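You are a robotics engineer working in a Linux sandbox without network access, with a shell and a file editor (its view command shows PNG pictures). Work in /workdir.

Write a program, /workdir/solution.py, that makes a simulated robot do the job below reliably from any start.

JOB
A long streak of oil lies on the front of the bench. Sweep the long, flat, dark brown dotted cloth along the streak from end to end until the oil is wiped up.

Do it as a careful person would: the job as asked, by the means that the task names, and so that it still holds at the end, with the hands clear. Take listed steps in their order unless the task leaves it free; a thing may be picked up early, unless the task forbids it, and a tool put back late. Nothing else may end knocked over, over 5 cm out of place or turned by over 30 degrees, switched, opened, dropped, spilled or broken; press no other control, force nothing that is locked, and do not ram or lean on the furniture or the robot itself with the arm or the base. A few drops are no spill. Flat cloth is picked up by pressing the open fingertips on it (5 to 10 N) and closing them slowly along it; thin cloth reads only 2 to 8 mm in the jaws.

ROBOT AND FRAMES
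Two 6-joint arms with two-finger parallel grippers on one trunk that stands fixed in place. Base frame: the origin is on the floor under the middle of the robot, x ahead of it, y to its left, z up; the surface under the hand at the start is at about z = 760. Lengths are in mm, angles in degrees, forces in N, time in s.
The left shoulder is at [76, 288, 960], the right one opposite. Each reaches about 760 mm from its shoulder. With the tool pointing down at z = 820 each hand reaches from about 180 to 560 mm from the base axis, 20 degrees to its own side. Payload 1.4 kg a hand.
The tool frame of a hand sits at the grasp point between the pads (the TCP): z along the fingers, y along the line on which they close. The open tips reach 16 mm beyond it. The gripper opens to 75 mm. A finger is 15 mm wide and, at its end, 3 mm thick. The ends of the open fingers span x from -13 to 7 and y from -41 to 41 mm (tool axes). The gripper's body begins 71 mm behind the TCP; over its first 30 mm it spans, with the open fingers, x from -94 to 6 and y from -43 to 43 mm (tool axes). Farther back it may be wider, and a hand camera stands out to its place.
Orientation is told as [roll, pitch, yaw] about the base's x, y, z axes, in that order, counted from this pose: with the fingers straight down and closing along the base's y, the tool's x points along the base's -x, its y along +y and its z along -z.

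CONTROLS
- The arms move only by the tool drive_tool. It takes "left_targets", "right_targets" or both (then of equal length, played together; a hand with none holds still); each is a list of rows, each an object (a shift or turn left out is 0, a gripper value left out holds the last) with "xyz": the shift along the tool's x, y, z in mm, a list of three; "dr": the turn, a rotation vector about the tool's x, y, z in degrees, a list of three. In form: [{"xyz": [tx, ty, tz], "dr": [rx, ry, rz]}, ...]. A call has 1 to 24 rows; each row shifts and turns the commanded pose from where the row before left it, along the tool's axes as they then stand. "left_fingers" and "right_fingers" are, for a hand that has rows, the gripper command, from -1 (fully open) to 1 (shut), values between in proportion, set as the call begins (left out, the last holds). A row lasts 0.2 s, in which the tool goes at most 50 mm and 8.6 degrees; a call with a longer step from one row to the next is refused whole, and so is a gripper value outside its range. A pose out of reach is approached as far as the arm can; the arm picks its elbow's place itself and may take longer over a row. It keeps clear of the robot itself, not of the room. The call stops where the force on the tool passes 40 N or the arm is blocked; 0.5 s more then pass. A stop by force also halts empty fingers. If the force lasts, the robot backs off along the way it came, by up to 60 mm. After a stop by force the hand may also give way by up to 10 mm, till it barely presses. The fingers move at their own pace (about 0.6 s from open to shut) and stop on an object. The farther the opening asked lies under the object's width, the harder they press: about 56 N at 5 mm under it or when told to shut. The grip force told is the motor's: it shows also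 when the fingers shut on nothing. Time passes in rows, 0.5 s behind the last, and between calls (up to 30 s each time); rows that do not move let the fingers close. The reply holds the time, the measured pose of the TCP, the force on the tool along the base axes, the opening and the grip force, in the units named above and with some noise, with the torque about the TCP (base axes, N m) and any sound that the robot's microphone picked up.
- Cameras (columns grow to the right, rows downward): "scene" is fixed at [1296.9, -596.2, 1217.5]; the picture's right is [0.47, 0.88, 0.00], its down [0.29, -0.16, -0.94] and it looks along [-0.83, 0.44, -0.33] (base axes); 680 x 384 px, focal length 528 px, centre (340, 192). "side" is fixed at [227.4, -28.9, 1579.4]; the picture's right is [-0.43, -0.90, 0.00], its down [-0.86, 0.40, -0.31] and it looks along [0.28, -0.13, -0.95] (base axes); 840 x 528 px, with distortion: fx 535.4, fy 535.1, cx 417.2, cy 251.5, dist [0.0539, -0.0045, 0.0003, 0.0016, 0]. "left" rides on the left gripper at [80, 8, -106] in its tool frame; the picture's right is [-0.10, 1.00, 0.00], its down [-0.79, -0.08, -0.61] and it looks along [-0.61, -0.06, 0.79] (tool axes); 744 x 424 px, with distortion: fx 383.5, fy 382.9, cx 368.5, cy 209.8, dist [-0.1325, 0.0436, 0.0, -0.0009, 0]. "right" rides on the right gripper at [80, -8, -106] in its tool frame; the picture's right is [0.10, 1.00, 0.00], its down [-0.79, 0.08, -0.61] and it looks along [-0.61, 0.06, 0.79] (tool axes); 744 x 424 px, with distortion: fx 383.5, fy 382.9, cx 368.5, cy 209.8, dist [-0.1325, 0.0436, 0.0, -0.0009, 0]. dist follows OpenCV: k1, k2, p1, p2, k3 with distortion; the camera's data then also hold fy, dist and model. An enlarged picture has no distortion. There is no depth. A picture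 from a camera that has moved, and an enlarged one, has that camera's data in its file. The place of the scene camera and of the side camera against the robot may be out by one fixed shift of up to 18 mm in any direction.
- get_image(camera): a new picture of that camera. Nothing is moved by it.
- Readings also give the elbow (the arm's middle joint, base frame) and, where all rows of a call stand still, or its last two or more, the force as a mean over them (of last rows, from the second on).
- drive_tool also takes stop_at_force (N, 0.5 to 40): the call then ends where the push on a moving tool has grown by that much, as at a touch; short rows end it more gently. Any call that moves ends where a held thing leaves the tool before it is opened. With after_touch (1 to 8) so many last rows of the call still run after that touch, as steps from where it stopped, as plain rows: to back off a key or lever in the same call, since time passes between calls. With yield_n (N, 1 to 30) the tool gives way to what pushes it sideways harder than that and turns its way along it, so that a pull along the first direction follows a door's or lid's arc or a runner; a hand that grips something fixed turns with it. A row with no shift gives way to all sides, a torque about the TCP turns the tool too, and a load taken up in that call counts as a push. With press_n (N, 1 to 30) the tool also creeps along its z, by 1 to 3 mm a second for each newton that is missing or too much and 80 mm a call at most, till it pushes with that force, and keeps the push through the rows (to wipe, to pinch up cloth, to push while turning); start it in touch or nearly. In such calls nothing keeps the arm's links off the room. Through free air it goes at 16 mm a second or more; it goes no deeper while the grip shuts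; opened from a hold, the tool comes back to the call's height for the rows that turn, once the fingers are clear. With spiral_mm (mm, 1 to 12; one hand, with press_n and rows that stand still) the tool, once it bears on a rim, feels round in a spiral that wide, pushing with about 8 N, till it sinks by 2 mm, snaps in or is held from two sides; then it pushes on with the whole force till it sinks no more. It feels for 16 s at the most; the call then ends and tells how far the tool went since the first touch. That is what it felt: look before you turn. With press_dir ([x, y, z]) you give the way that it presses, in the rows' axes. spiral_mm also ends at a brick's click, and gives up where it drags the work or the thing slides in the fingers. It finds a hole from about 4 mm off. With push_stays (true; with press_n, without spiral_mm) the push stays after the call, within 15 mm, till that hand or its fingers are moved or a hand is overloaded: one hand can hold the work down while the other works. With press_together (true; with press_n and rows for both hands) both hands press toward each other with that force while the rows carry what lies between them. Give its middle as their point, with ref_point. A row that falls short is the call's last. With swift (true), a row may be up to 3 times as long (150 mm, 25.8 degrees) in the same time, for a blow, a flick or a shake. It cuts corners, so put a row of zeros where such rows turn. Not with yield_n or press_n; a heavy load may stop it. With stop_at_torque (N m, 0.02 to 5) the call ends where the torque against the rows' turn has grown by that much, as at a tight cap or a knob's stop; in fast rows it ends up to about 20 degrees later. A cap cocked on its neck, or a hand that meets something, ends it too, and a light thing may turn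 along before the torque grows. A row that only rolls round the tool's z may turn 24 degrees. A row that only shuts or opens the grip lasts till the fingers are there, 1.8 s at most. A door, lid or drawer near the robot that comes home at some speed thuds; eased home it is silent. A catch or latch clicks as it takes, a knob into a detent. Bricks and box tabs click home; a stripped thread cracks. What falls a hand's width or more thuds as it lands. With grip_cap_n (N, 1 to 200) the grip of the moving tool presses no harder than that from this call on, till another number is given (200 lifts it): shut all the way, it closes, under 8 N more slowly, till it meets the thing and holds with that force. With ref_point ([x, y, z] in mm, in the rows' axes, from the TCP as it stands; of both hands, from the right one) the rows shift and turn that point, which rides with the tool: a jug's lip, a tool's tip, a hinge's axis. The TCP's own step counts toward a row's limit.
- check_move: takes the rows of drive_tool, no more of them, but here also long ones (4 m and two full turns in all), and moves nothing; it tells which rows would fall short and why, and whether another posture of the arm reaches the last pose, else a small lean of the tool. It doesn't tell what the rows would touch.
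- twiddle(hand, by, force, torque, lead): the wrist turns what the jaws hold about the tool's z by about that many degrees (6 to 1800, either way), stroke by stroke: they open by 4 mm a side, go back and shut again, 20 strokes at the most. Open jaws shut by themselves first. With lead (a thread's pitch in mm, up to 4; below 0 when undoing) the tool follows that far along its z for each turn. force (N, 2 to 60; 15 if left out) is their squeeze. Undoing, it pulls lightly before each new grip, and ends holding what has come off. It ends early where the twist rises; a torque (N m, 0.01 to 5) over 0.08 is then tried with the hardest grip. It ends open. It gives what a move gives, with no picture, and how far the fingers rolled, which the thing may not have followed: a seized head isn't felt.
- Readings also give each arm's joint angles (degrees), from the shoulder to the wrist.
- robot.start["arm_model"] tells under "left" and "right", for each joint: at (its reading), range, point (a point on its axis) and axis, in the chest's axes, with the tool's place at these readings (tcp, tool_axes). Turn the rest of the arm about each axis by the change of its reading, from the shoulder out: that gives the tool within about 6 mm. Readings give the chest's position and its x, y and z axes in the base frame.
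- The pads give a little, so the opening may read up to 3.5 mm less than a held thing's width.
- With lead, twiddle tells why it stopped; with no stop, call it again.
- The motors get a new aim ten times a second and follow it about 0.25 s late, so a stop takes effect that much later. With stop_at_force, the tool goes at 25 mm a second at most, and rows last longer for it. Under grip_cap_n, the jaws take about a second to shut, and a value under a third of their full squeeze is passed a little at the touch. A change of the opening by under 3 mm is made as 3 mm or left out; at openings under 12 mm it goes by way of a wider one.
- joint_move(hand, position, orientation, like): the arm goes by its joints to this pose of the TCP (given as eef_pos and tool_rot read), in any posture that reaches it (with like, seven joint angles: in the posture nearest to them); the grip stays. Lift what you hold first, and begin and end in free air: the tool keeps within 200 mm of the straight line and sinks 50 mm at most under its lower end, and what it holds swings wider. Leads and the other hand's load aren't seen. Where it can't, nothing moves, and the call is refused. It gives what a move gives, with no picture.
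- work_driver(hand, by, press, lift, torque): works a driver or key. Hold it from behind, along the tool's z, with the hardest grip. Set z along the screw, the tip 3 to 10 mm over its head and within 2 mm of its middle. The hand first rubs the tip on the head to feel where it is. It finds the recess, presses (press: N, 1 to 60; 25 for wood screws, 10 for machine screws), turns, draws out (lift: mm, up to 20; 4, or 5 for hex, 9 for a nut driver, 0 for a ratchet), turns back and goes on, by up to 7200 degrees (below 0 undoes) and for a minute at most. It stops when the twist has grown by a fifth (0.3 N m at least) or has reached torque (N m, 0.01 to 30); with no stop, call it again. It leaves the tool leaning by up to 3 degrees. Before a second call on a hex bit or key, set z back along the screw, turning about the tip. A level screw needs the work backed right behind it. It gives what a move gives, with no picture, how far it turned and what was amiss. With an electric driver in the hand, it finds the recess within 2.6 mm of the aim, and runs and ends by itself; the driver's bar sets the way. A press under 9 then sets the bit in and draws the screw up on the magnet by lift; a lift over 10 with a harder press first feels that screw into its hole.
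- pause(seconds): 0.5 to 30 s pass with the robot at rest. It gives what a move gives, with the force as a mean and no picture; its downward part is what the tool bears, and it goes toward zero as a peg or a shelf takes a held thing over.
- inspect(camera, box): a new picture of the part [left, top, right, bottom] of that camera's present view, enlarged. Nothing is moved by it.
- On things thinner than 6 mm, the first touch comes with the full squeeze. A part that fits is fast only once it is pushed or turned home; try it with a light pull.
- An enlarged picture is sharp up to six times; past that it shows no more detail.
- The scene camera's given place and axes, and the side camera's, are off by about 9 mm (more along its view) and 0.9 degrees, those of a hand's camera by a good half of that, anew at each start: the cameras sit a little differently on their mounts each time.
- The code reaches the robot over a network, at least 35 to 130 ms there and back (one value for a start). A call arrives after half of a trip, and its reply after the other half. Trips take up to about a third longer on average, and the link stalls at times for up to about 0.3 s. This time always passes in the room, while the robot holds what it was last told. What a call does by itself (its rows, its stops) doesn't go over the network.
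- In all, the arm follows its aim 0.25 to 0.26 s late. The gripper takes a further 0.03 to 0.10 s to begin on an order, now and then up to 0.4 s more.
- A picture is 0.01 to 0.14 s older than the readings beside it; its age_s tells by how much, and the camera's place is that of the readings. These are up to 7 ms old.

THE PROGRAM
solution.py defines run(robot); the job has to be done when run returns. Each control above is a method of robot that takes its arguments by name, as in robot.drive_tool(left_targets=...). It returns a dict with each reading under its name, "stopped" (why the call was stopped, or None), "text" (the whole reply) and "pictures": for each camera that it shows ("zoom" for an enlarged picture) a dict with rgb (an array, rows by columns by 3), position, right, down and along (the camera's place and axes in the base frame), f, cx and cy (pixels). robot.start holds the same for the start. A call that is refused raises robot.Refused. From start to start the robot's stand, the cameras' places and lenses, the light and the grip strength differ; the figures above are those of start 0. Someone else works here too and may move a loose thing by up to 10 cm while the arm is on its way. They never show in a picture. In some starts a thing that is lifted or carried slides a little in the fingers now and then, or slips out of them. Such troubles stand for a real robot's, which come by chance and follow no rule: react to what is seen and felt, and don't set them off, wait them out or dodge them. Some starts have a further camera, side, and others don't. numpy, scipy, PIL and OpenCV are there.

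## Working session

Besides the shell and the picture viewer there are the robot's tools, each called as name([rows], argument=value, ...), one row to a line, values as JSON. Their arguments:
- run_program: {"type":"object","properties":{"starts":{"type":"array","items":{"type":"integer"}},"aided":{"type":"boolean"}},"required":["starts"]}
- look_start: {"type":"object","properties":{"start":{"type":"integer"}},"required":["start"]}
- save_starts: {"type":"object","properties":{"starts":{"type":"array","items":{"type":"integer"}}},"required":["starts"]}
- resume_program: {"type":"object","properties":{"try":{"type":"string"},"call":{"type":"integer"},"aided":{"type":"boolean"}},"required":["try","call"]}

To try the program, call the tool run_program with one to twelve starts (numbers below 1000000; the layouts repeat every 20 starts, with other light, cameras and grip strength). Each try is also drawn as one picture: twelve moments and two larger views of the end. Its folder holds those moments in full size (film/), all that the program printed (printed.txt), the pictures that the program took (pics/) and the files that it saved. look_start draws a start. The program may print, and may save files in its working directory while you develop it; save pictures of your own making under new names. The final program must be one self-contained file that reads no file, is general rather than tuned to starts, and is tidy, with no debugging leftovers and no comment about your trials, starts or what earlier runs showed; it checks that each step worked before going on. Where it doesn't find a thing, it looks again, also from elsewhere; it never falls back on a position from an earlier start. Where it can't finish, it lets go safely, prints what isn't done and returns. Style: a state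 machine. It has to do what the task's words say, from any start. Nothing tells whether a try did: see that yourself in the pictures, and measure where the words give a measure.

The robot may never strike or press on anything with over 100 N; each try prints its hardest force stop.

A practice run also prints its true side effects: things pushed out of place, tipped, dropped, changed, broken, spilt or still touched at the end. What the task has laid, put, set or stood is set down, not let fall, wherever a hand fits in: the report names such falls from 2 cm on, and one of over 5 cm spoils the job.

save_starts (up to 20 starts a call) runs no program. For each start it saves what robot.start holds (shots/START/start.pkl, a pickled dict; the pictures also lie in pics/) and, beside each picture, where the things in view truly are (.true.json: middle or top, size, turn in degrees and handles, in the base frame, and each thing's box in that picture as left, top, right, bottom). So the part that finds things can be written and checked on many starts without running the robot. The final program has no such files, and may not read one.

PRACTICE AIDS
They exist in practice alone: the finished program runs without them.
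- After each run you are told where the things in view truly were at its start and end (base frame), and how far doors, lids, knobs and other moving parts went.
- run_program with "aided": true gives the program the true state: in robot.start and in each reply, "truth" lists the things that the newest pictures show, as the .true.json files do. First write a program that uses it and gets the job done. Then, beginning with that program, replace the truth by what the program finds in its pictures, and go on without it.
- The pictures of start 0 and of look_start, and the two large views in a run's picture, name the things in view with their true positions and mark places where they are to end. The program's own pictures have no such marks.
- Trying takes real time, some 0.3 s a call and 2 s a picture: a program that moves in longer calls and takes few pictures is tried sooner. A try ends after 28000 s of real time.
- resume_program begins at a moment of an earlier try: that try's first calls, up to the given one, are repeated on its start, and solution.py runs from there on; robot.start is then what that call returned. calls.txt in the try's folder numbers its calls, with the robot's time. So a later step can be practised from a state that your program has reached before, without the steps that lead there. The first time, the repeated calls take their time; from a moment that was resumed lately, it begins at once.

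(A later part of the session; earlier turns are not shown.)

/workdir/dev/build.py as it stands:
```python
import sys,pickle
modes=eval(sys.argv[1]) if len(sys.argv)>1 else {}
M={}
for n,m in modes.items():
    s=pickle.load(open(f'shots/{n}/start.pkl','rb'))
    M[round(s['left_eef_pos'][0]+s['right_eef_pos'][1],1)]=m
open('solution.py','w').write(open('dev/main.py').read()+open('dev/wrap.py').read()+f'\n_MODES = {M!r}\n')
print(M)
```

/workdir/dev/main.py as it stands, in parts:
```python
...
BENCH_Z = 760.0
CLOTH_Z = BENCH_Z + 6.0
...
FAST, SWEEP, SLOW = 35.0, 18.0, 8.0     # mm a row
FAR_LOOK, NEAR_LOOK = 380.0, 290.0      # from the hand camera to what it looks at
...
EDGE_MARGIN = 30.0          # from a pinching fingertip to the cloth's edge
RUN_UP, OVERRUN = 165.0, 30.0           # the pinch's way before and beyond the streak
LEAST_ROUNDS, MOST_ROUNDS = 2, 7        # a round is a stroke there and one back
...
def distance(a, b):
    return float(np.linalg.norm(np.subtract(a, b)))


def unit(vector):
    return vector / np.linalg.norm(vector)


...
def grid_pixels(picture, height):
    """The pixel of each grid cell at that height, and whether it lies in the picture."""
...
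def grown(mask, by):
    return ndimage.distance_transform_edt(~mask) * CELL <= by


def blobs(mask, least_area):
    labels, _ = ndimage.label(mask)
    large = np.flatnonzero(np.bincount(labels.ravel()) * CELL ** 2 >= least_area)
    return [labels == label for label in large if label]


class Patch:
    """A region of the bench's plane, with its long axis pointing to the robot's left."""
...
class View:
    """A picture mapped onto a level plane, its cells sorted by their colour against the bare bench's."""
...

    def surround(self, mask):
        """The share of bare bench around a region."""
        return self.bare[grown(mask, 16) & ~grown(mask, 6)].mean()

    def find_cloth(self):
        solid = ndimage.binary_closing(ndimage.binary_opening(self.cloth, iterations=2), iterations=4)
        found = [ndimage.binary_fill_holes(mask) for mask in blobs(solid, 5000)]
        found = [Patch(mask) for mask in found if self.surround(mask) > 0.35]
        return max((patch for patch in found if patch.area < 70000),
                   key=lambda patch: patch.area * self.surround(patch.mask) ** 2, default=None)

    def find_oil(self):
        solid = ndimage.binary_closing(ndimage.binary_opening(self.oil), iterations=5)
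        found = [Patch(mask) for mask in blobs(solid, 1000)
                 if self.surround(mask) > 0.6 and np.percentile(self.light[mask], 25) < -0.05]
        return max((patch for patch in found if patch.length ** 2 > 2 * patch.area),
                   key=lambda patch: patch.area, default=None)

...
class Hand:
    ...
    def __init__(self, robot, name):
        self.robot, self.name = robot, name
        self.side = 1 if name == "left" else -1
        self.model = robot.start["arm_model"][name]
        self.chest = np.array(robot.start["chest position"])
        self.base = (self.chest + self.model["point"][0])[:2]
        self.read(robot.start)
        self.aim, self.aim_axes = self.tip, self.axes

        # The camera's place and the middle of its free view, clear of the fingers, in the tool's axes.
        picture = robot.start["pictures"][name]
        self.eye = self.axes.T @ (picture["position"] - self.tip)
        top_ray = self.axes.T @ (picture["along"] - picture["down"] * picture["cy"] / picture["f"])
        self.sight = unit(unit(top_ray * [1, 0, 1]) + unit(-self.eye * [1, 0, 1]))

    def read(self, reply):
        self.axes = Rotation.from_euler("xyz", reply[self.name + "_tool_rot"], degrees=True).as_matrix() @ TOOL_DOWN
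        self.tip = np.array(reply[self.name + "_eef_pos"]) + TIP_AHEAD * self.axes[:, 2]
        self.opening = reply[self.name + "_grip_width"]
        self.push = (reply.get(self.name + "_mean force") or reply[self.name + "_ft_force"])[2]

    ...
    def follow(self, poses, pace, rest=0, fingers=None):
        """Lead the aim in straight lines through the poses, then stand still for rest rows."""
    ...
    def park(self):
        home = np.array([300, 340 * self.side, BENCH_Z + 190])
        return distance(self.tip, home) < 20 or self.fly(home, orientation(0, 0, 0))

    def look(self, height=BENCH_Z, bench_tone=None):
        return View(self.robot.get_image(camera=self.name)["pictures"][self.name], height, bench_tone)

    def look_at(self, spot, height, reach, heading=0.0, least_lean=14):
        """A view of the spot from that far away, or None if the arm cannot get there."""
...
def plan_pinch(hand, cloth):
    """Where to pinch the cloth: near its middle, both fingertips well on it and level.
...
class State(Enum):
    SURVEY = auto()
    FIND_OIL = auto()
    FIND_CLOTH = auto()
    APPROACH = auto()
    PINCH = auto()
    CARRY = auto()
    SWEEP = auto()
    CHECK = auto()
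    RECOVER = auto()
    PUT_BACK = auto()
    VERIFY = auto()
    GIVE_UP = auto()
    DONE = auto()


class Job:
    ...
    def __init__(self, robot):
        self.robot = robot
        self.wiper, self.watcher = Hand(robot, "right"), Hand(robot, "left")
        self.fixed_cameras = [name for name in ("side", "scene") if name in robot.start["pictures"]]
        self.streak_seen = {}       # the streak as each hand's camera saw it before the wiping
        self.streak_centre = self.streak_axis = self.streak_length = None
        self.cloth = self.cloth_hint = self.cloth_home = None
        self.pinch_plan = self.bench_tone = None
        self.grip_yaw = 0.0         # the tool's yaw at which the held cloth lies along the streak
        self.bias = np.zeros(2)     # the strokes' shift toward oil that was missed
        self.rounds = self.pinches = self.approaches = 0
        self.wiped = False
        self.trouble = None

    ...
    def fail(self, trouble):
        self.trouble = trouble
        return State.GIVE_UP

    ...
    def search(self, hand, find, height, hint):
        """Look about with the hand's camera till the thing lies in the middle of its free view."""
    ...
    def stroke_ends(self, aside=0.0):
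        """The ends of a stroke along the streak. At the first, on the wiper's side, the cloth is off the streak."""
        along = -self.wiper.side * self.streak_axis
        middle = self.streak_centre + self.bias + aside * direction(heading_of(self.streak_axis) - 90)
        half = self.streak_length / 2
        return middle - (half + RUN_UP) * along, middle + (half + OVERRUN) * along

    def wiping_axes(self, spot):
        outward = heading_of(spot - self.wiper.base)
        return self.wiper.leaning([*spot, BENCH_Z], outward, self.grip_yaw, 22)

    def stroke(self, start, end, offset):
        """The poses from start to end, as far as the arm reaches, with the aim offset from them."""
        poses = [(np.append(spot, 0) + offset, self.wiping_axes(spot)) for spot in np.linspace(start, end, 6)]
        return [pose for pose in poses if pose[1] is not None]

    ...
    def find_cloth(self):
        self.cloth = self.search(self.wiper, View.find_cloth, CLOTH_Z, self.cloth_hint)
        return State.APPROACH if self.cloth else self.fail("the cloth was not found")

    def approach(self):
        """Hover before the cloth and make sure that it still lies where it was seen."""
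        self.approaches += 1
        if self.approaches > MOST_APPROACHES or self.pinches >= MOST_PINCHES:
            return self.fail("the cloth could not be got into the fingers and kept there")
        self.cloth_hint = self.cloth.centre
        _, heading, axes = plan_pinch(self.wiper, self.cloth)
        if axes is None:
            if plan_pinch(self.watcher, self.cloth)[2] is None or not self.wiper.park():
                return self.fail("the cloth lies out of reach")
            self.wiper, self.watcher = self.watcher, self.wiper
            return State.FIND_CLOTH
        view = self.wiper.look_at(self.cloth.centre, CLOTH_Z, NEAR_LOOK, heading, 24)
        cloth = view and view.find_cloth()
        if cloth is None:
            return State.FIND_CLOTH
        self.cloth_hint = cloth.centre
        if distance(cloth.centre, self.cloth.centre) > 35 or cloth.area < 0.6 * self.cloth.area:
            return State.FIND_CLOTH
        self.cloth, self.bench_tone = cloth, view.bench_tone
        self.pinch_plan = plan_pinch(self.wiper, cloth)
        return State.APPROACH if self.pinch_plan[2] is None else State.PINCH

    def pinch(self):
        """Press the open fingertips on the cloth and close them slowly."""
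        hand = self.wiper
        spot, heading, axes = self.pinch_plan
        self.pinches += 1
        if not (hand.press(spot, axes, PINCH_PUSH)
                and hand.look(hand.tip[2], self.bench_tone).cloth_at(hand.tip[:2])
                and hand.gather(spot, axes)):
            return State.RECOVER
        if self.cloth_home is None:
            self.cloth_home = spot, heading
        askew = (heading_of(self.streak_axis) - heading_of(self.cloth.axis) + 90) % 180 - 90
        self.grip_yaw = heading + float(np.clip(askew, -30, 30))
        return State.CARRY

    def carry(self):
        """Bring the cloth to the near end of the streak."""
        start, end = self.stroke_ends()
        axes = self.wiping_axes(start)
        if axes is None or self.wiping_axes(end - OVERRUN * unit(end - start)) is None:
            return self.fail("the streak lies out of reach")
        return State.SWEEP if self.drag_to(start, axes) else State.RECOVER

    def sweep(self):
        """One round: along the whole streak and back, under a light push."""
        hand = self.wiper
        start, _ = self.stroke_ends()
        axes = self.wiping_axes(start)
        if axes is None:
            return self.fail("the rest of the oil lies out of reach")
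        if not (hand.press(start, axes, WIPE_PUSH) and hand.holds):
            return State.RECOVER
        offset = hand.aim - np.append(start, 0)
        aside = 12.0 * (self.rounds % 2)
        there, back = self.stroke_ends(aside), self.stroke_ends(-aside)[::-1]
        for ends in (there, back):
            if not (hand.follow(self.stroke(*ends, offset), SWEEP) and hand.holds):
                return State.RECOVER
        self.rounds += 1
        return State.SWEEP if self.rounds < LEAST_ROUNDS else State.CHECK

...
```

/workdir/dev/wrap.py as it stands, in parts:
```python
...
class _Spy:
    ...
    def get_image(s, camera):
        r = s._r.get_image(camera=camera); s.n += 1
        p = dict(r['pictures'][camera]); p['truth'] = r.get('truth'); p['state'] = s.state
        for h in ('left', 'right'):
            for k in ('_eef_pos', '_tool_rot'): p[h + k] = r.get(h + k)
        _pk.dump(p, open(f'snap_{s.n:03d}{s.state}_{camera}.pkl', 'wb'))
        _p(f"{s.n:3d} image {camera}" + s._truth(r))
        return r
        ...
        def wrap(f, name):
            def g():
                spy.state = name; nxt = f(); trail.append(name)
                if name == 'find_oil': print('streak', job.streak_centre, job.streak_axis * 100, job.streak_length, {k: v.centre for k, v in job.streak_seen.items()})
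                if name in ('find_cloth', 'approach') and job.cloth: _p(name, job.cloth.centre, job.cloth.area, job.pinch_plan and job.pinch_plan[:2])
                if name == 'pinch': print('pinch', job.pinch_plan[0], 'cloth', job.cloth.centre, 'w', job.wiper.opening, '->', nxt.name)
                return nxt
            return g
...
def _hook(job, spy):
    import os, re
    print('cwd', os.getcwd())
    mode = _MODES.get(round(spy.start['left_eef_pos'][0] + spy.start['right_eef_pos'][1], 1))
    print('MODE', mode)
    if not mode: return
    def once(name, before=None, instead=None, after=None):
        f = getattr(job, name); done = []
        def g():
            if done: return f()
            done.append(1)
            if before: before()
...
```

View /workdir/dev/sheet.png

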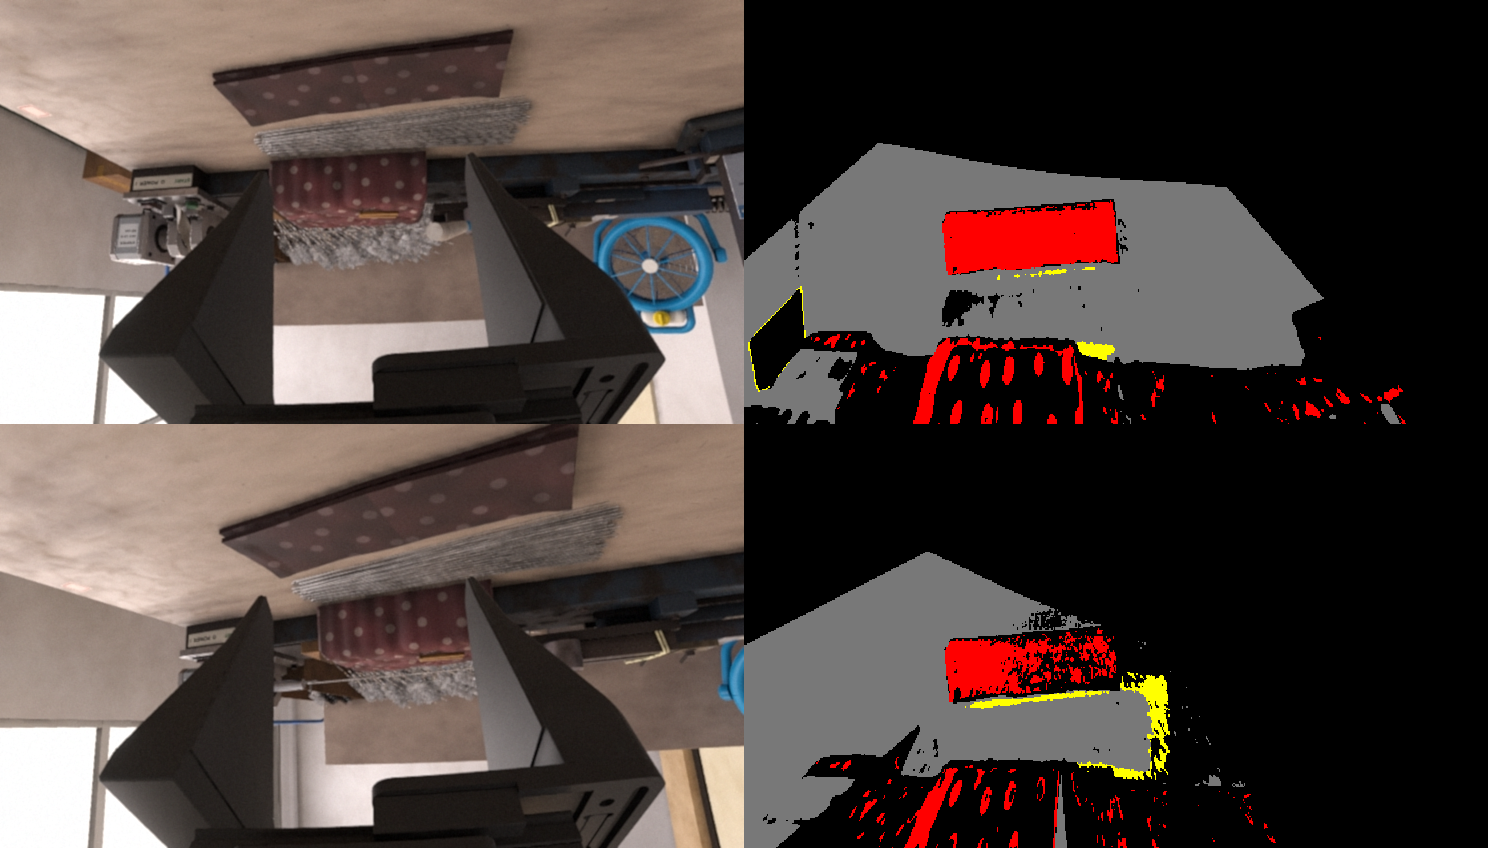

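```bash
cd /workdir && cat > dev/t4.py <<'E'
import sys,pickle,glob,os; sys.path.insert(0,'dev')
from main import *
np.set_printoptions(precision=2,suppress=True,linewidth=200,floatmode='fixed')
def tones(p,h):
    px,seen=grid_pixels(p,h)
    log=np.log(cv2.remap(cv2.GaussianBlur(p['rgb'].astype(np.float32),(0,0),1.2),px,None,cv2.INTER_LINEAR)+2)
    return np.dstack([log[...,1],log[...,0]-log[...,1],log[...,2]-log[...,1]]),seen
for d in sorted(glob.glob('runs/00[567]_*')):
    out=os.path.basename(d)[:12].ljust(12)
    cam='left' if d.endswith('7_start25') else 'right'
    p0=pickle.load(open(sorted(glob.glob(f'{d}/snap_*find_oil_{cam}.pkl'))[0],'rb')); t0=View(p0).bench_tone
    out+=f' oil{t0}'
    for st in ('find_cloth','approach'):
        p=pickle.load(open(sorted(glob.glob(f'{d}/snap_*{st}_{cam}.pkl'))[0],'rb'))
        v=View(p,CLOTH_Z); c=View(p,CLOTH_Z,t0).find_cloth() or v.find_cloth()
        T,seen=tones(p,CLOTH_Z); m=ndimage.binary_erosion(c.mask,iterations=3)
        q=np.percentile((T-v.bench_tone)[m],[5,95],axis=0)
        out+=f' |{v.bench_tone-t0} r{q[:,1]} b{q[:,2]} f{v.cloth[m].mean():.2f}'
    print(out)
E
python3 dev/t4.py
```

```text
005_start0   oil[ 4.98  0.15 -0.10] |[-0.10 -0.00 -0.00] r[0.07 0.17] b[0.07 0.10] f1.00 |[-0.04 -0.00 -0.00] r[0.06 0.18] b[0.08 0.10] f1.00
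005_start13  oil[ 4.95  0.09 -0.04] |[-0.01  0.00  0.00] r[0.06 0.17] b[0.07 0.10] f1.00 |[-0.00 -0.00  0.01] r[0.06 0.18] b[0.06 0.10] f1.00
005_start18  oil[ 4.94  0.13 -0.12] |[ 0.02 -0.00  0.00] r[0.06 0.15] b[0.08 0.10] f1.00 |[ 0.01 -0.00  0.00] r[0.05 0.16] b[0.07 0.10] f1.00
005_start2   oil[ 4.93  0.13 -0.05] |[-0.07 -0.00  0.00] r[0.05 0.16] b[0.06 0.10] f1.00 |[-0.05 -0.00  0.00] r[0.05 0.18] b[0.06 0.11] f1.00
006_start1   oil[ 5.02  0.12 -0.08] |[ 0.04 -0.00  0.00] r[0.06 0.16] b[0.04 0.08] f0.99 |[ 0.05  0.00 -0.00] r[0.06 0.17] b[0.05 0.09] f1.00
006_start10  oil[ 5.01  0.13 -0.07] |[0.08 0.00 0.00] r[0.06 0.17] b[0.06 0.09] f1.00 |[0.04 0.00 0.00] r[0.06 0.17] b[0.06 0.10] f1.00
006_start11  oil[ 4.89  0.09 -0.09] |[ 0.11 -0.00  0.00] r[0.05 0.15] b[0.05 0.09] f1.00 |[0.12 0.00 0.00] r[0.05 0.16] b[0.06 0.10] f1.00
006_start12  oil[ 4.88  0.10 -0.09] |[-0.06 -0.00  0.00] r[0.06 0.16] b[0.06 0.10] f1.00 |[-0.03 -0.00 -0.00] r[0.06 0.18] b[0.06 0.11] f1.00
006_start14  oil[ 4.91  0.12 -0.09] |[ 0.07 -0.00  0.01] r[0.07 0.17] b[0.06 0.09] f1.00 |[-0.03  0.00  0.00] r[0.07 0.19] b[0.07 0.10] f1.00
006_start3   oil[ 4.89  0.08 -0.01] |[-0.01 -0.00 -0.00] r[0.05 0.15] b[0.07 0.10] f1.00 |[ 0.08 -0.00 -0.00] r[0.04 0.15] b[0.07 0.10] f1.00
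006_start4   oil[ 4.95  0.10 -0.02] |[ 0.05  0.00 -0.00] r[0.06 0.16] b[0.07 0.10] f1.00 |[-0.03  0.00  0.00] r[0.05 0.16] b[0.07 0.10] f1.00
006_start5   oil[ 4.81  0.21 -0.16] |[ 0.03 -0.01  0.00] r[0.07 0.17] b[0.04 0.08] f1.00 |[-0.03  0.00 -0.01] r[0.06 0.18] b[0.05 0.10] f1.00
006_start6   oil[ 4.92  0.14 -0.12] |[ 0.03 -0.00  0.00] r[0.07 0.17] b[0.04 0.09] f0.99 |[0.07 0.00 0.00] r[0.07 0.18] b[0.05 0.10] f1.00
006_start7   oil[ 4.83  0.17 -0.11] |[ 0.09 -0.00 -0.00] r[0.06 0.17] b[0.07 0.09] f1.00 |[ 0.03 -0.00 -0.00] r[0.05 0.17] b[0.07 0.10] f1.00
006_start8   oil[ 5.13  0.10 -0.07] |[-0.05  0.00  0.00] r[0.05 0.15] b[0.06 0.09] f1.00 |[-0.02  0.00  0.00] r[0.05 0.16] b[0.06 0.09] f1.00
006_start9   oil[ 4.88  0.13 -0.05] |[-0.04 -0.00  0.00] r[0.06 0.16] b[0.07 0.09] f1.00 |[-0.11 -0.00 -0.00] r[0.06 0.17] b[0.07 0.10] f1.00
007_start20  oil[ 5.02  0.10 -0.08] |[-0.03  0.00  0.00] r[0.06 0.16] b[0.06 0.10] f1.00 |[-0.04  0.00  0.00] r[0.06 0.17] b[0.06 0.10] f1.00
007_start21  oil[ 4.85  0.10 -0.04] |[ 0.01 -0.00 -0.00] r[0.05 0.15] b[0.05 0.09] f1.00 |[-0.07  0.00 -0.00] r[0.05 0.17] b[0.06 0.10] f1.00
007_start22  oil[ 4.91  0.16 -0.16] |[ 0.06 -0.01  0.00] r[0.07 0.16] b[0.06 0.09] f1.00 |[-0.04 -0.00 -0.00] r[0.07 0.17] b[0.07 0.09] f1.00
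007_start23  oil[ 4.70  0.15 -0.09] |[ 0.11 -0.00  0.00] r[0.07 0.17] b[0.07 0.11] f1.00 |[ 0.12 -0.00  0.00] r[0.05 0.16] b[0.07 0.11] f1.00
007_start24  oil[ 4.89  0.14 -0.12] |[ 0.04  0.00 -0.00] r[0.07 0.16] b[0.06 0.09] f1.00 |[ 0.01  0.00 -0.00] r[0.05 0.17] b[0.06 0.10] f1.00
007_start25  oil[ 4.85  0.17 -0.13] |[-0.07 -0.00  0.01] r[0.07 0.18] b[0.04 0.08] f1.00 |[ 0.04 -0.04  0.04] r[0.09 0.21] b[0.01 0.06] f0.63
```

```bash
cd /workdir && python3 - <<'E'
s=open('dev/main.py').read()
s=s.replace('''    def surround(self, mask):
        """The share of bare bench around a region."""
        return self.bare[grown(mask, 16) & ~grown(mask, 6)].mean()
''','''    def surround(self, mask):
        """The share of bare bench around a region."""
        return self.bare[ring(mask)].mean()

    def darkened(self, mask):
        return np.percentile(self.light[mask], 25) < np.median(self.light[ring(mask)]) - 0.05
''')
s=s.replace('''        found = [Patch(mask) for mask in blobs(solid, 1000)
                 if self.surround(mask) > 0.6 and np.percentile(self.light[mask], 25) < -0.05]
''','''        found = [Patch(mask) for mask in blobs(solid, 1000) if self.surround(mask) > 0.6 and self.darkened(mask)]
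''')
s=s.replace('''def blobs(mask, least_area):''','''def ring(mask):
    return grown(mask, 16) & ~grown(mask, 6)


def blobs(mask, least_area):''')
s=s.replace('''        self.aim, self.aim_axes = self.tip, self.axes

        # The camera's place''','''        self.aim, self.aim_axes = self.tip, self.axes
        self.bench_tone = None

        # The camera's place''')
s=s.replace('''    def look(self, height=BENCH_Z, bench_tone=None):
        return View(self.robot.get_image(camera=self.name)["pictures"][self.name], height, bench_tone)
''','''    def look(self, height):
        """The camera's view. The bench's tone is kept from its first one, as sheen falsifies it in flat views."""
        view = View(self.robot.get_image(camera=self.name)["pictures"][self.name], height, self.bench_tone)
        self.bench_tone = view.bench_tone
        return view
''')
s=s.replace("        self.pinch_plan = self.bench_tone = None\n","        self.pinch_plan = None\n")
s=s.replace("hand.look(hand.tip[2], self.bench_tone)","hand.look(hand.tip[2])")
old=s[s.index("        _, heading, axes = plan_pinch(self.wiper, self.cloth)"):s.index("    def pinch(self):")]
new='''        _, heading, axes = plan_pinch(self.wiper, self.cloth)
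        view = None if axes is None else self.wiper.look_at(self.cloth.centre, CLOTH_Z, NEAR_LOOK, heading, 24)
        if view is None:
            return State.CHANGE_HANDS if plan_pinch(self.watcher, self.cloth)[2] is not None else State.FIND_CLOTH
        cloth = view.find_cloth()
        if cloth is None:
            return State.FIND_CLOTH
        self.cloth_hint = cloth.centre
        if distance(cloth.centre, self.cloth.centre) > 35 or cloth.area < 0.6 * self.cloth.area:
            return State.FIND_CLOTH
        self.cloth, self.pinch_plan = cloth, plan_pinch(self.wiper, cloth)
        return State.APPROACH if self.pinch_plan[2] is None else State.PINCH

    def change_hands(self):
        if not self.wiper.park():
            return self.fail("the hand could not be moved aside")
        self.wiper, self.watcher = self.watcher, self.wiper
        return State.FIND_CLOTH

'''
s=s.replace(old,new)
s=s.replace("    APPROACH = auto()\n","    APPROACH = auto()\n    CHANGE_HANDS = auto()\n")
s=s.replace('"the cloth could not be got into the fingers and kept there"','"the cloth could not be reached, pinched up and kept in the fingers"')
open('dev/main.py','w').write(s)
E
cat dev/t1.py; python3 dev/t1.py | tail -45
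```

```text
import sys,time; sys.path.insert(0,'dev')
from main import *; import pickle, json
np.set_printoptions(precision=0,suppress=True,linewidth=200)
models=set(); E={}
for i in range(40):
    s=pickle.load(open(f'shots/{i}/start.pkl','rb'))
    c=np.array(json.load(open(f'shots/{i}/pics/000_scene.true.json'))['things'][0]['centre'][:2])
    out=f'{i:2d}'
    for cam,p in s['pictures'].items():
        models.add(p.get('model'))
        a=View(p).find_oil(); b=View(p,CLOTH_Z).find_cloth()
        out+=f" |{cam[:2]} o "+(f"{a.centre-c-[-200,142]}{a.length:.0f}" if a else '--')+" c "+(f"{b.centre-c}{b.area/1000:.0f}" if b else '--')
    print(out)
print(models)
class R: start=s
t=time.time(); h=Hand(R,'right'); print(h.eye,h.sight*100,h.base); print(h.leaning([645,-92,775],6,6,20)*100,time.time()-t)
 0 |sc o [12.  4.]202 c [10. 10.]29 |ri o [-7. 10.]201 c [-11. -38.]18 |le o [-0. 35.]136 c [-12.  97.]7 |si o [  4. -38.]126 c [ 7. -3.]26
 1 |sc o [ 1. 19.]208 c [ -5. 100.]10 |ri o [-17.  -1.]202 c [-10. -43.]16 |le o [-6.  0.]201 c [-23. -94.]6 |si o [12.  0.]200 c [14. 22.]21
 2 |sc o [ 27. -42.]182 c [ 4. 27.]18 |ri o [-6.  6.]196 c [ 21. -22.]23 |le o [-5. -8.]194 c -- |si o [ -9. -23.]154 c [-8. -4.]26
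 3 |sc o [-16.  32.]208 c [-12.  38.]27 |ri o [ 6. 11.]208 c [  2. -37.]19 |le o [ 8. -2.]200 c -- |si o [8. 1.]202 c [ 3. 60.]15
 4 |sc o [ -3. -21.]206 c [ -4. -20.]25 |ri o [14. 51.]138 c [9. 1.]26 |le o [ 7. 33.]101 c [  42. -179.]5 |si o [  6. -52.]149 c [  9. -21.]27
 5 |sc o [ 20. -42.]192 c [ 10. -31.]25 |ri o [-7.  6.]201 c [ 33. -27.]17 |le o [-5.  2.]202 c -- |si o [-12. -42.]120 c [-9. -6.]26
 6 |sc o [-14. -16.]203 c [-11.  -9.]29 |ri o [-12.   1.]196 c [-12. -11.]21 |le o [-2. 34.]156 c [-11. 113.]10 |si o [  6. -26.]144 c [10. 16.]21
 7 |sc o [-17. -15.]204 c [ -8. -53.]22 |ri o [28. 13.]216 c [ 32. -32.]27 |le o [ -2. -10.]204 c -- |si o [ -7. -46.]128 c [ -7. -10.]25
 8 |sc o [-8. 14.]200 c [ -2. -41.]18 |ri o [ 2. 41.]119 c [-13. -21.]26 |le o [-2. 42.]100 c -- |si o [ 6. -2.]204 c [10.  7.]24
 9 |sc o [ 10. -22.]200 c [ 20. -91.]15 |ri o [-24.   9.]204 c [-27. -20.]18 |le o [2. 8.]201 c [ -4. 125.]5 |si o [ 14. -37.]136 c [18.  9.]23
10 |sc o [-1. -1.]204 c [-5.  7.]22 |ri o [-7. 33.]156 c [-26. -11.]20 |le o [ -9. -68.]134 c -- |si o [  6. -43.]115 c [11. -2.]27
11 |sc o [ -7. -27.]190 c [-17.   4.]22 |ri o [-2.  8.]204 c [  7. -20.]21 |le o [-5.  1.]198 c [-25. 104.]5 |si o [ 10. -10.]200 c [ 3. 35.]17
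12 |sc o [-12. -11.]158 c [-6. 10.]33 |ri o [  5. -14.]196 c [-5. -8.]22 |le o [-1. 15.]154 c [-9. 74.]8 |si o [ 1. -0.]204 c [ 3. -5.]27
13 |sc o [-54.  17.]209 c [-42.  20.]32 |ri o [ 6. 10.]204 c [ 26. -33.]21 |le o [-6. 28.]144 c [-16.  96.]8 |si o [-11.  10.]204 c [-6. 19.]23
14 |sc o [-19.  33.]208 c [-13.  23.]27 |ri o [-22.   5.]196 c [ 10. -28.]17 |le o [  5. -27.]210 c [ 9. 72.]7 |si o [  9. -25.]120 c [12. 14.]25
15 |sc o [1. 8.]202 c [ 2. 10.]27 |ri o [-9. 10.]208 c [-14. -37.]16 |le o [-3. 10.]196 c [-22. 115.]5 |si o [ -3. -48.]110 c [-2. -2.]24
16 |sc o [-21. -17.]199 c [-23.  -3.]27 |ri o [ -6. -15.]198 c [ -5. -34.]22 |le o [16. -3.]209 c [ 15. 117.]5 |si o [ 10. -55.]116 c [ 14. -21.]26
17 |sc o [-23.  -9.]206 c [-13. -16.]27 |ri o [-5. 38.]161 c [  2. -12.]23 |le o [-16.  61.]134 c [-45. 133.]6 |si o [ 14. -11.]200 c [16.  6.]23
18 |sc o [  6. -15.]199 c [  4. -25.]26 |ri o [24. 23.]217 c [ 23. -35.]21 |le o [-10.   6.]185 c [-18.  78.]12 |si o [ -8. -41.]122 c [-15.  52.]15
19 |sc o [-22.  16.]202 c [-20.  21.]30 |ri o [22. 25.]208 c [34. -3.]25 |le o [ 15. -14.]208 c [28. 94.]5 |si o [  3. -12.]152 c [ 1. 33.]22
20 |sc o [ -3. -68.]73 c [-7. 33.]22 |ri o [-13.  45.]118 c [-23.  -7.]24 |le o [ 5. 18.]160 c [-5. 80.]10 |si o [10. -0.]202 c [ 5. 36.]19
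21 |sc o [-21.  26.]202 c [-18.  46.]25 |ri o [-4.  1.]198 c [ -0. -33.]17 |le o [-2.  5.]160 c [-14.  62.]9 |si o [ 3. 14.]192 c [-1. 85.]13
22 |sc o [ 23. -58.]180 c [ 4. 16.]17 |ri o [-1.  1.]197 c [10. -5.]24 |le o [-1. 18.]143 c [-4. 81.]7 |si o [ 4. -7.]204 c [ 8. -9.]27
23 |sc o [21. 21.]210 c [37. 27.]30 |ri o [ 7. 10.]208 c [  7. -56.]15 |le o [-1. -3.]209 c -- |si o [ 5. -5.]204 c [ 7. -9.]26
24 |sc o [-8. -6.]208 c [-17.  27.]20 |ri o [ 6. 39.]188 c [ 2. 16.]13 |le o [1. 3.]143 c [ 1. 65.]8 |si o [-12.  -9.]190 c [-12.  24.]21
25 |sc o [-1.  8.]204 c [-5. 32.]23 |ri o [-13.   2.]196 c [ 16. -22.]18 |le o [-10.   7.]196 c -- |si o [9. 4.]204 c [13. -1.]26
26 |sc o [ 8. -6.]198 c [-2. 28.]21 |ri o [-12.   6.]194 c [ -5. -27.]21 |le o [ 4. 39.]142 c [  1. 110.]9 |si o [ 12. -26.]147 c [15. 10.]26
27 |sc o [-8. 13.]196 c [-10.  23.]29 |ri o [21.  4.]207 c [ 27. -44.]23 |le o [ -1. -12.]202 c [-8. 85.]6 |si o [-10. -50.]116 c [-16.  28.]17
28 |sc o [-22.  -7.]202 c [-16. -43.]22 |ri o [10. 31.]130 c [ -8. -21.]24 |le o [ 5. 26.]120 c [ 7. 83.]7 |si o [-7. -3.]204 c [-3. -7.]27
29 |sc o [-13.   2.]192 c [-15.  44.]27 |ri o [-19.   4.]204 c [-20. -37.]15 |le o [ 7. 22.]153 c [ 3. 94.]10 |si o [ -1. -15.]142 c [ 1. 25.]23
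30 |sc o [-4. -1.]196 c [-12.  36.]22 |ri o [-8. 11.]195 c [-27. -17.]18 |le o [  5. -13.]160 c [ 6. 45.]9 |si o [23.  6.]204 c [24.  3.]27
31 |sc o [-31.  -7.]208 c [ -9. -83.]18 |ri o [-5.  6.]200 c [ 14. -30.]20 |le o [-8.  5.]198 c [-26. -75.]7 |si o [  3. -54.]116 c [  4. -18.]26
32 |sc o [-23.   1.]204 c [-19.   1.]29 |ri o [-14.  -8.]196 c [-20. -10.]25 |le o [  1. -11.]203 c -- |si o [-10.  -6.]202 c [-11.  29.]20
33 |sc o [-2. 13.]204 c [-9. 31.]24 |ri o [-1. -0.]200 c [ 31. -59.]17 |le o [-2. 22.]160 c [-7. 87.]10 |si o [-3.  8.]200 c [-3.  7.]26
34 |sc o [4. 6.]204 c [-2.  2.]22 |ri o [-17.  -3.]197 c [  7. -37.]17 |le o [ -1. -22.]209 c [ 2. 86.]6 |si o [  1. -31.]110 c [ 3. 21.]23
35 |sc o [8. 1.]198 c [  7. -48.]18 |ri o [-6. 21.]201 c [-13. -11.]20 |le o [-3.  6.]200 c -- |si o [ -6. -30.]130 c [-4.  8.]25
36 |sc o [  8. -11.]198 c [-5. 18.]21 |ri o [ -5. -66.]90 c [-15.   2.]20 |le o [12. -5.]207 c -- |si o [  1. -28.]166 c [  4. -14.]26
37 |sc o [-1. -6.]202 c [-6. -7.]22 |ri o [  3. -47.]84 c [-1. 14.]23 |le o [-4. 32.]196 c [-28.  92.]12 |si o [-0. -3.]206 c [ 6. -9.]27
38 |sc o [-36. -11.]198 c [-33. -53.]19 |ri o [27. 31.]216 c [ 34. -20.]26 |le o [ 9. -5.]201 c -- |si o [ 0. -6.]190 c [3. 1.]25
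39 |sc o [45. 27.]188 c [19. 49.]17 |ri o [13. 10.]210 c [ 25. -20.]25 |le o [14. -0.]159 c [24. 65.]10 |si o [ 5. 14.]172 c [ 21. -68.]12
{None, 'radial'}
[  79.   -9. -123.] [-36.   0.  93.] [  60. -300.]
[[-82. -10.  56.]
 [ -9.  99.   6.]
 [-56.  -0. -83.]] 0.09043669700622559
```

```bash
cd /workdir && cat > dev/t5.py <<'E'
import sys,glob,re,os,numpy as np
for d in sorted(glob.glob(sys.argv[1])):
    L=open(d+'/log.txt').read().splitlines()
    T=lambda l:np.array(eval(re.search(r'TRUE (\[.*?\])',l).group(1)))
    c0=T([l for l in L if 'TRUE' in l][0]); s=c0[:2]+[-200,142]
    sw=[l for l in L if ' sweep ' in l and 'TRUE' in l]
    if not sw: continue
    tip=np.array([[float(x) for x in re.search(r'tip=\[(.*?)\]',l).group(1).split()] for l in sw]); C=np.array([T(l) for l in sw])
    camh=min(int(re.search(r'camh=(-?\d+)',l).group(1)) for l in L if 'camh' in l)
    F=max(np.linalg.norm(eval(re.search(r'F=(\[.*?\])',l).group(1))) for l in L if 'F=' in l)
    el=min(float(re.search(r'el=(\S+)',l).group(1)) for l in L if 'el=' in l)
    pin=[l for l in L if ' pinch ' in l and 'TRUE' in l]
    print(os.path.basename(d).ljust(12),f"tip y {tip[:,1].min()-s[1]:.0f}..{tip[:,1].max()-s[1]:.0f} cloth y {C[:,1].min()-s[1]:.0f}..{C[:,1].max()-s[1]:.0f} cloth x {C[:,0].min()-s[0]:.0f}..{C[:,0].max()-s[0]:.0f} camh {camh} F {F:.0f} el {el} creep {T(pin[-1])[:2]-c0[:2]} end {T([l for l in L if 'TRUE' in l][-1])[:2]-c0[:2]}")
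E
python3 dev/t5.py 'runs/00[67]_*'
```

```text
006_start1   tip y -266..126 cloth y -260..117 cloth x -4..21 camh 81 F 14 el 37.6 creep [ 4. -1.] end [-15. -22.]
006_start10  tip y -271..132 cloth y -263..128 cloth x 0..10 camh 61 F 15 el 36.1 creep [3. 3.] end [-20. -15.]
006_start11  tip y -271..121 cloth y -263..110 cloth x -19..15 camh 71 F 16 el 38.4 creep [28.  3.] end [ -2. -24.]
006_start12  tip y -276..116 cloth y -267..111 cloth x -15..14 camh 78 F 14 el 39.9 creep [12.  0.] end [-12. -26.]
006_start14  tip y -254..144 cloth y -253..131 cloth x -17..5 camh 79 F 16 el 36.7 creep [ 9. -2.] end [-14. -18.]
006_start3   tip y -259..131 cloth y -261..112 cloth x -11..9 camh 72 F 15 el 40.7 creep [12.  8.] end [ -9. -13.]
006_start4   tip y -284..105 cloth y -270..93 cloth x -2..11 camh 69 F 15 el 35.7 creep [ 5. -2.] end [-22. -28.]
006_start5   tip y -265..128 cloth y -258..103 cloth x -26..8 camh 80 F 16 el 37.6 creep [15. -2.] end [-10. -18.]
006_start6   tip y -266..121 cloth y -256..110 cloth x -2..16 camh 58 F 14 el 40.3 creep [ 6. -1.] end [-26. -15.]
006_start7   tip y -282..118 cloth y -286..88 cloth x -18..9 camh 72 F 16 el 39.2 creep [13.  4.] end [-10. -25.]
006_start8   tip y -272..118 cloth y -264..113 cloth x 4..17 camh 63 F 16 el 42.0 creep [5. 0.] end [-20. -17.]
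006_start9   tip y -270..118 cloth y -265..120 cloth x 23..44 camh 81 F 16 el 46.6 creep [1. 2.] end [-28. -13.]
007_start20  tip y -272..111 cloth y -262..111 cloth x -6..24 camh 70 F 14 el 36.2 creep [-195.   88.] end [-17.   3.]
007_start21  tip y -256..138 cloth y -271..115 cloth x -13..19 camh 84 F 16 el 38.0 creep [-185.  233.] end [ -4. -22.]
007_start22  tip y -277..119 cloth y -269..105 cloth x -6..13 camh 59 F 15 el 38.2 creep [-65.  34.] end [-79.   9.]
007_start23  tip y -265..130 cloth y -299..52 cloth x 27..47 camh 73 F 17 el 41.6 creep [ -6. -80.] end [-19. -54.]
007_start24  tip y -270..124 cloth y -267..103 cloth x 19..67 camh 73 F 15 el 37.1 creep [-5.  0.] end [-28.  -5.]
```

```bash
cd /workdir && python3 - <<'E'
s=open('dev/main.py').read()
s=s.replace("RUN_UP, OVERRUN = 165.0, 30.0","RUN_UP, OVERRUN = 165.0, 50.0")
s=s.replace("np.linspace(start, end, 6)","np.linspace(start, end, 9)")
s=s.replace('''        start, end = self.stroke_ends()
        axes = self.wiping_axes(start)
        if axes is None or self.wiping_axes(end - OVERRUN * unit(end - start)) is None:
''','''        start, _ = self.stroke_ends()
        axes = self.wiping_axes(start)
        if axes is None:
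''')
open('dev/main.py','w').write(s)
w=open('dev/wrap.py').read()
w=w.replace("    print('cwd', os.getcwd())\n","")
w+='''    if 'via' in mode:
        def via():
            spy.state = 'HOOK'; h = job.wiper; spot, heading = job.cloth_home
            p = np.array([h.tip[0], spot[1] + mode['via']])
            h.follow([([*p, BENCH_Z + mode.get('z', 20)], job.wiping_axes(p))], SWEEP)
        once('put_back', before=via)
'''
open('dev/wrap.py','w').write(w)
E
python3 dev/build.py "{26:{'via':-20},27:{'via':40},28:{'via':250},29:{'via':110},25:{'left':1},30:{'giveup':1}}"; python3 -c "import ast;ast.parse(open('solution.py').read())"
```

```text
{147.5: {'via': -20}, 175.6: {'via': 40}, 138.4: {'left': 1}, 37.7: {'via': 110}, 112.6: {'giveup': 1}}
```

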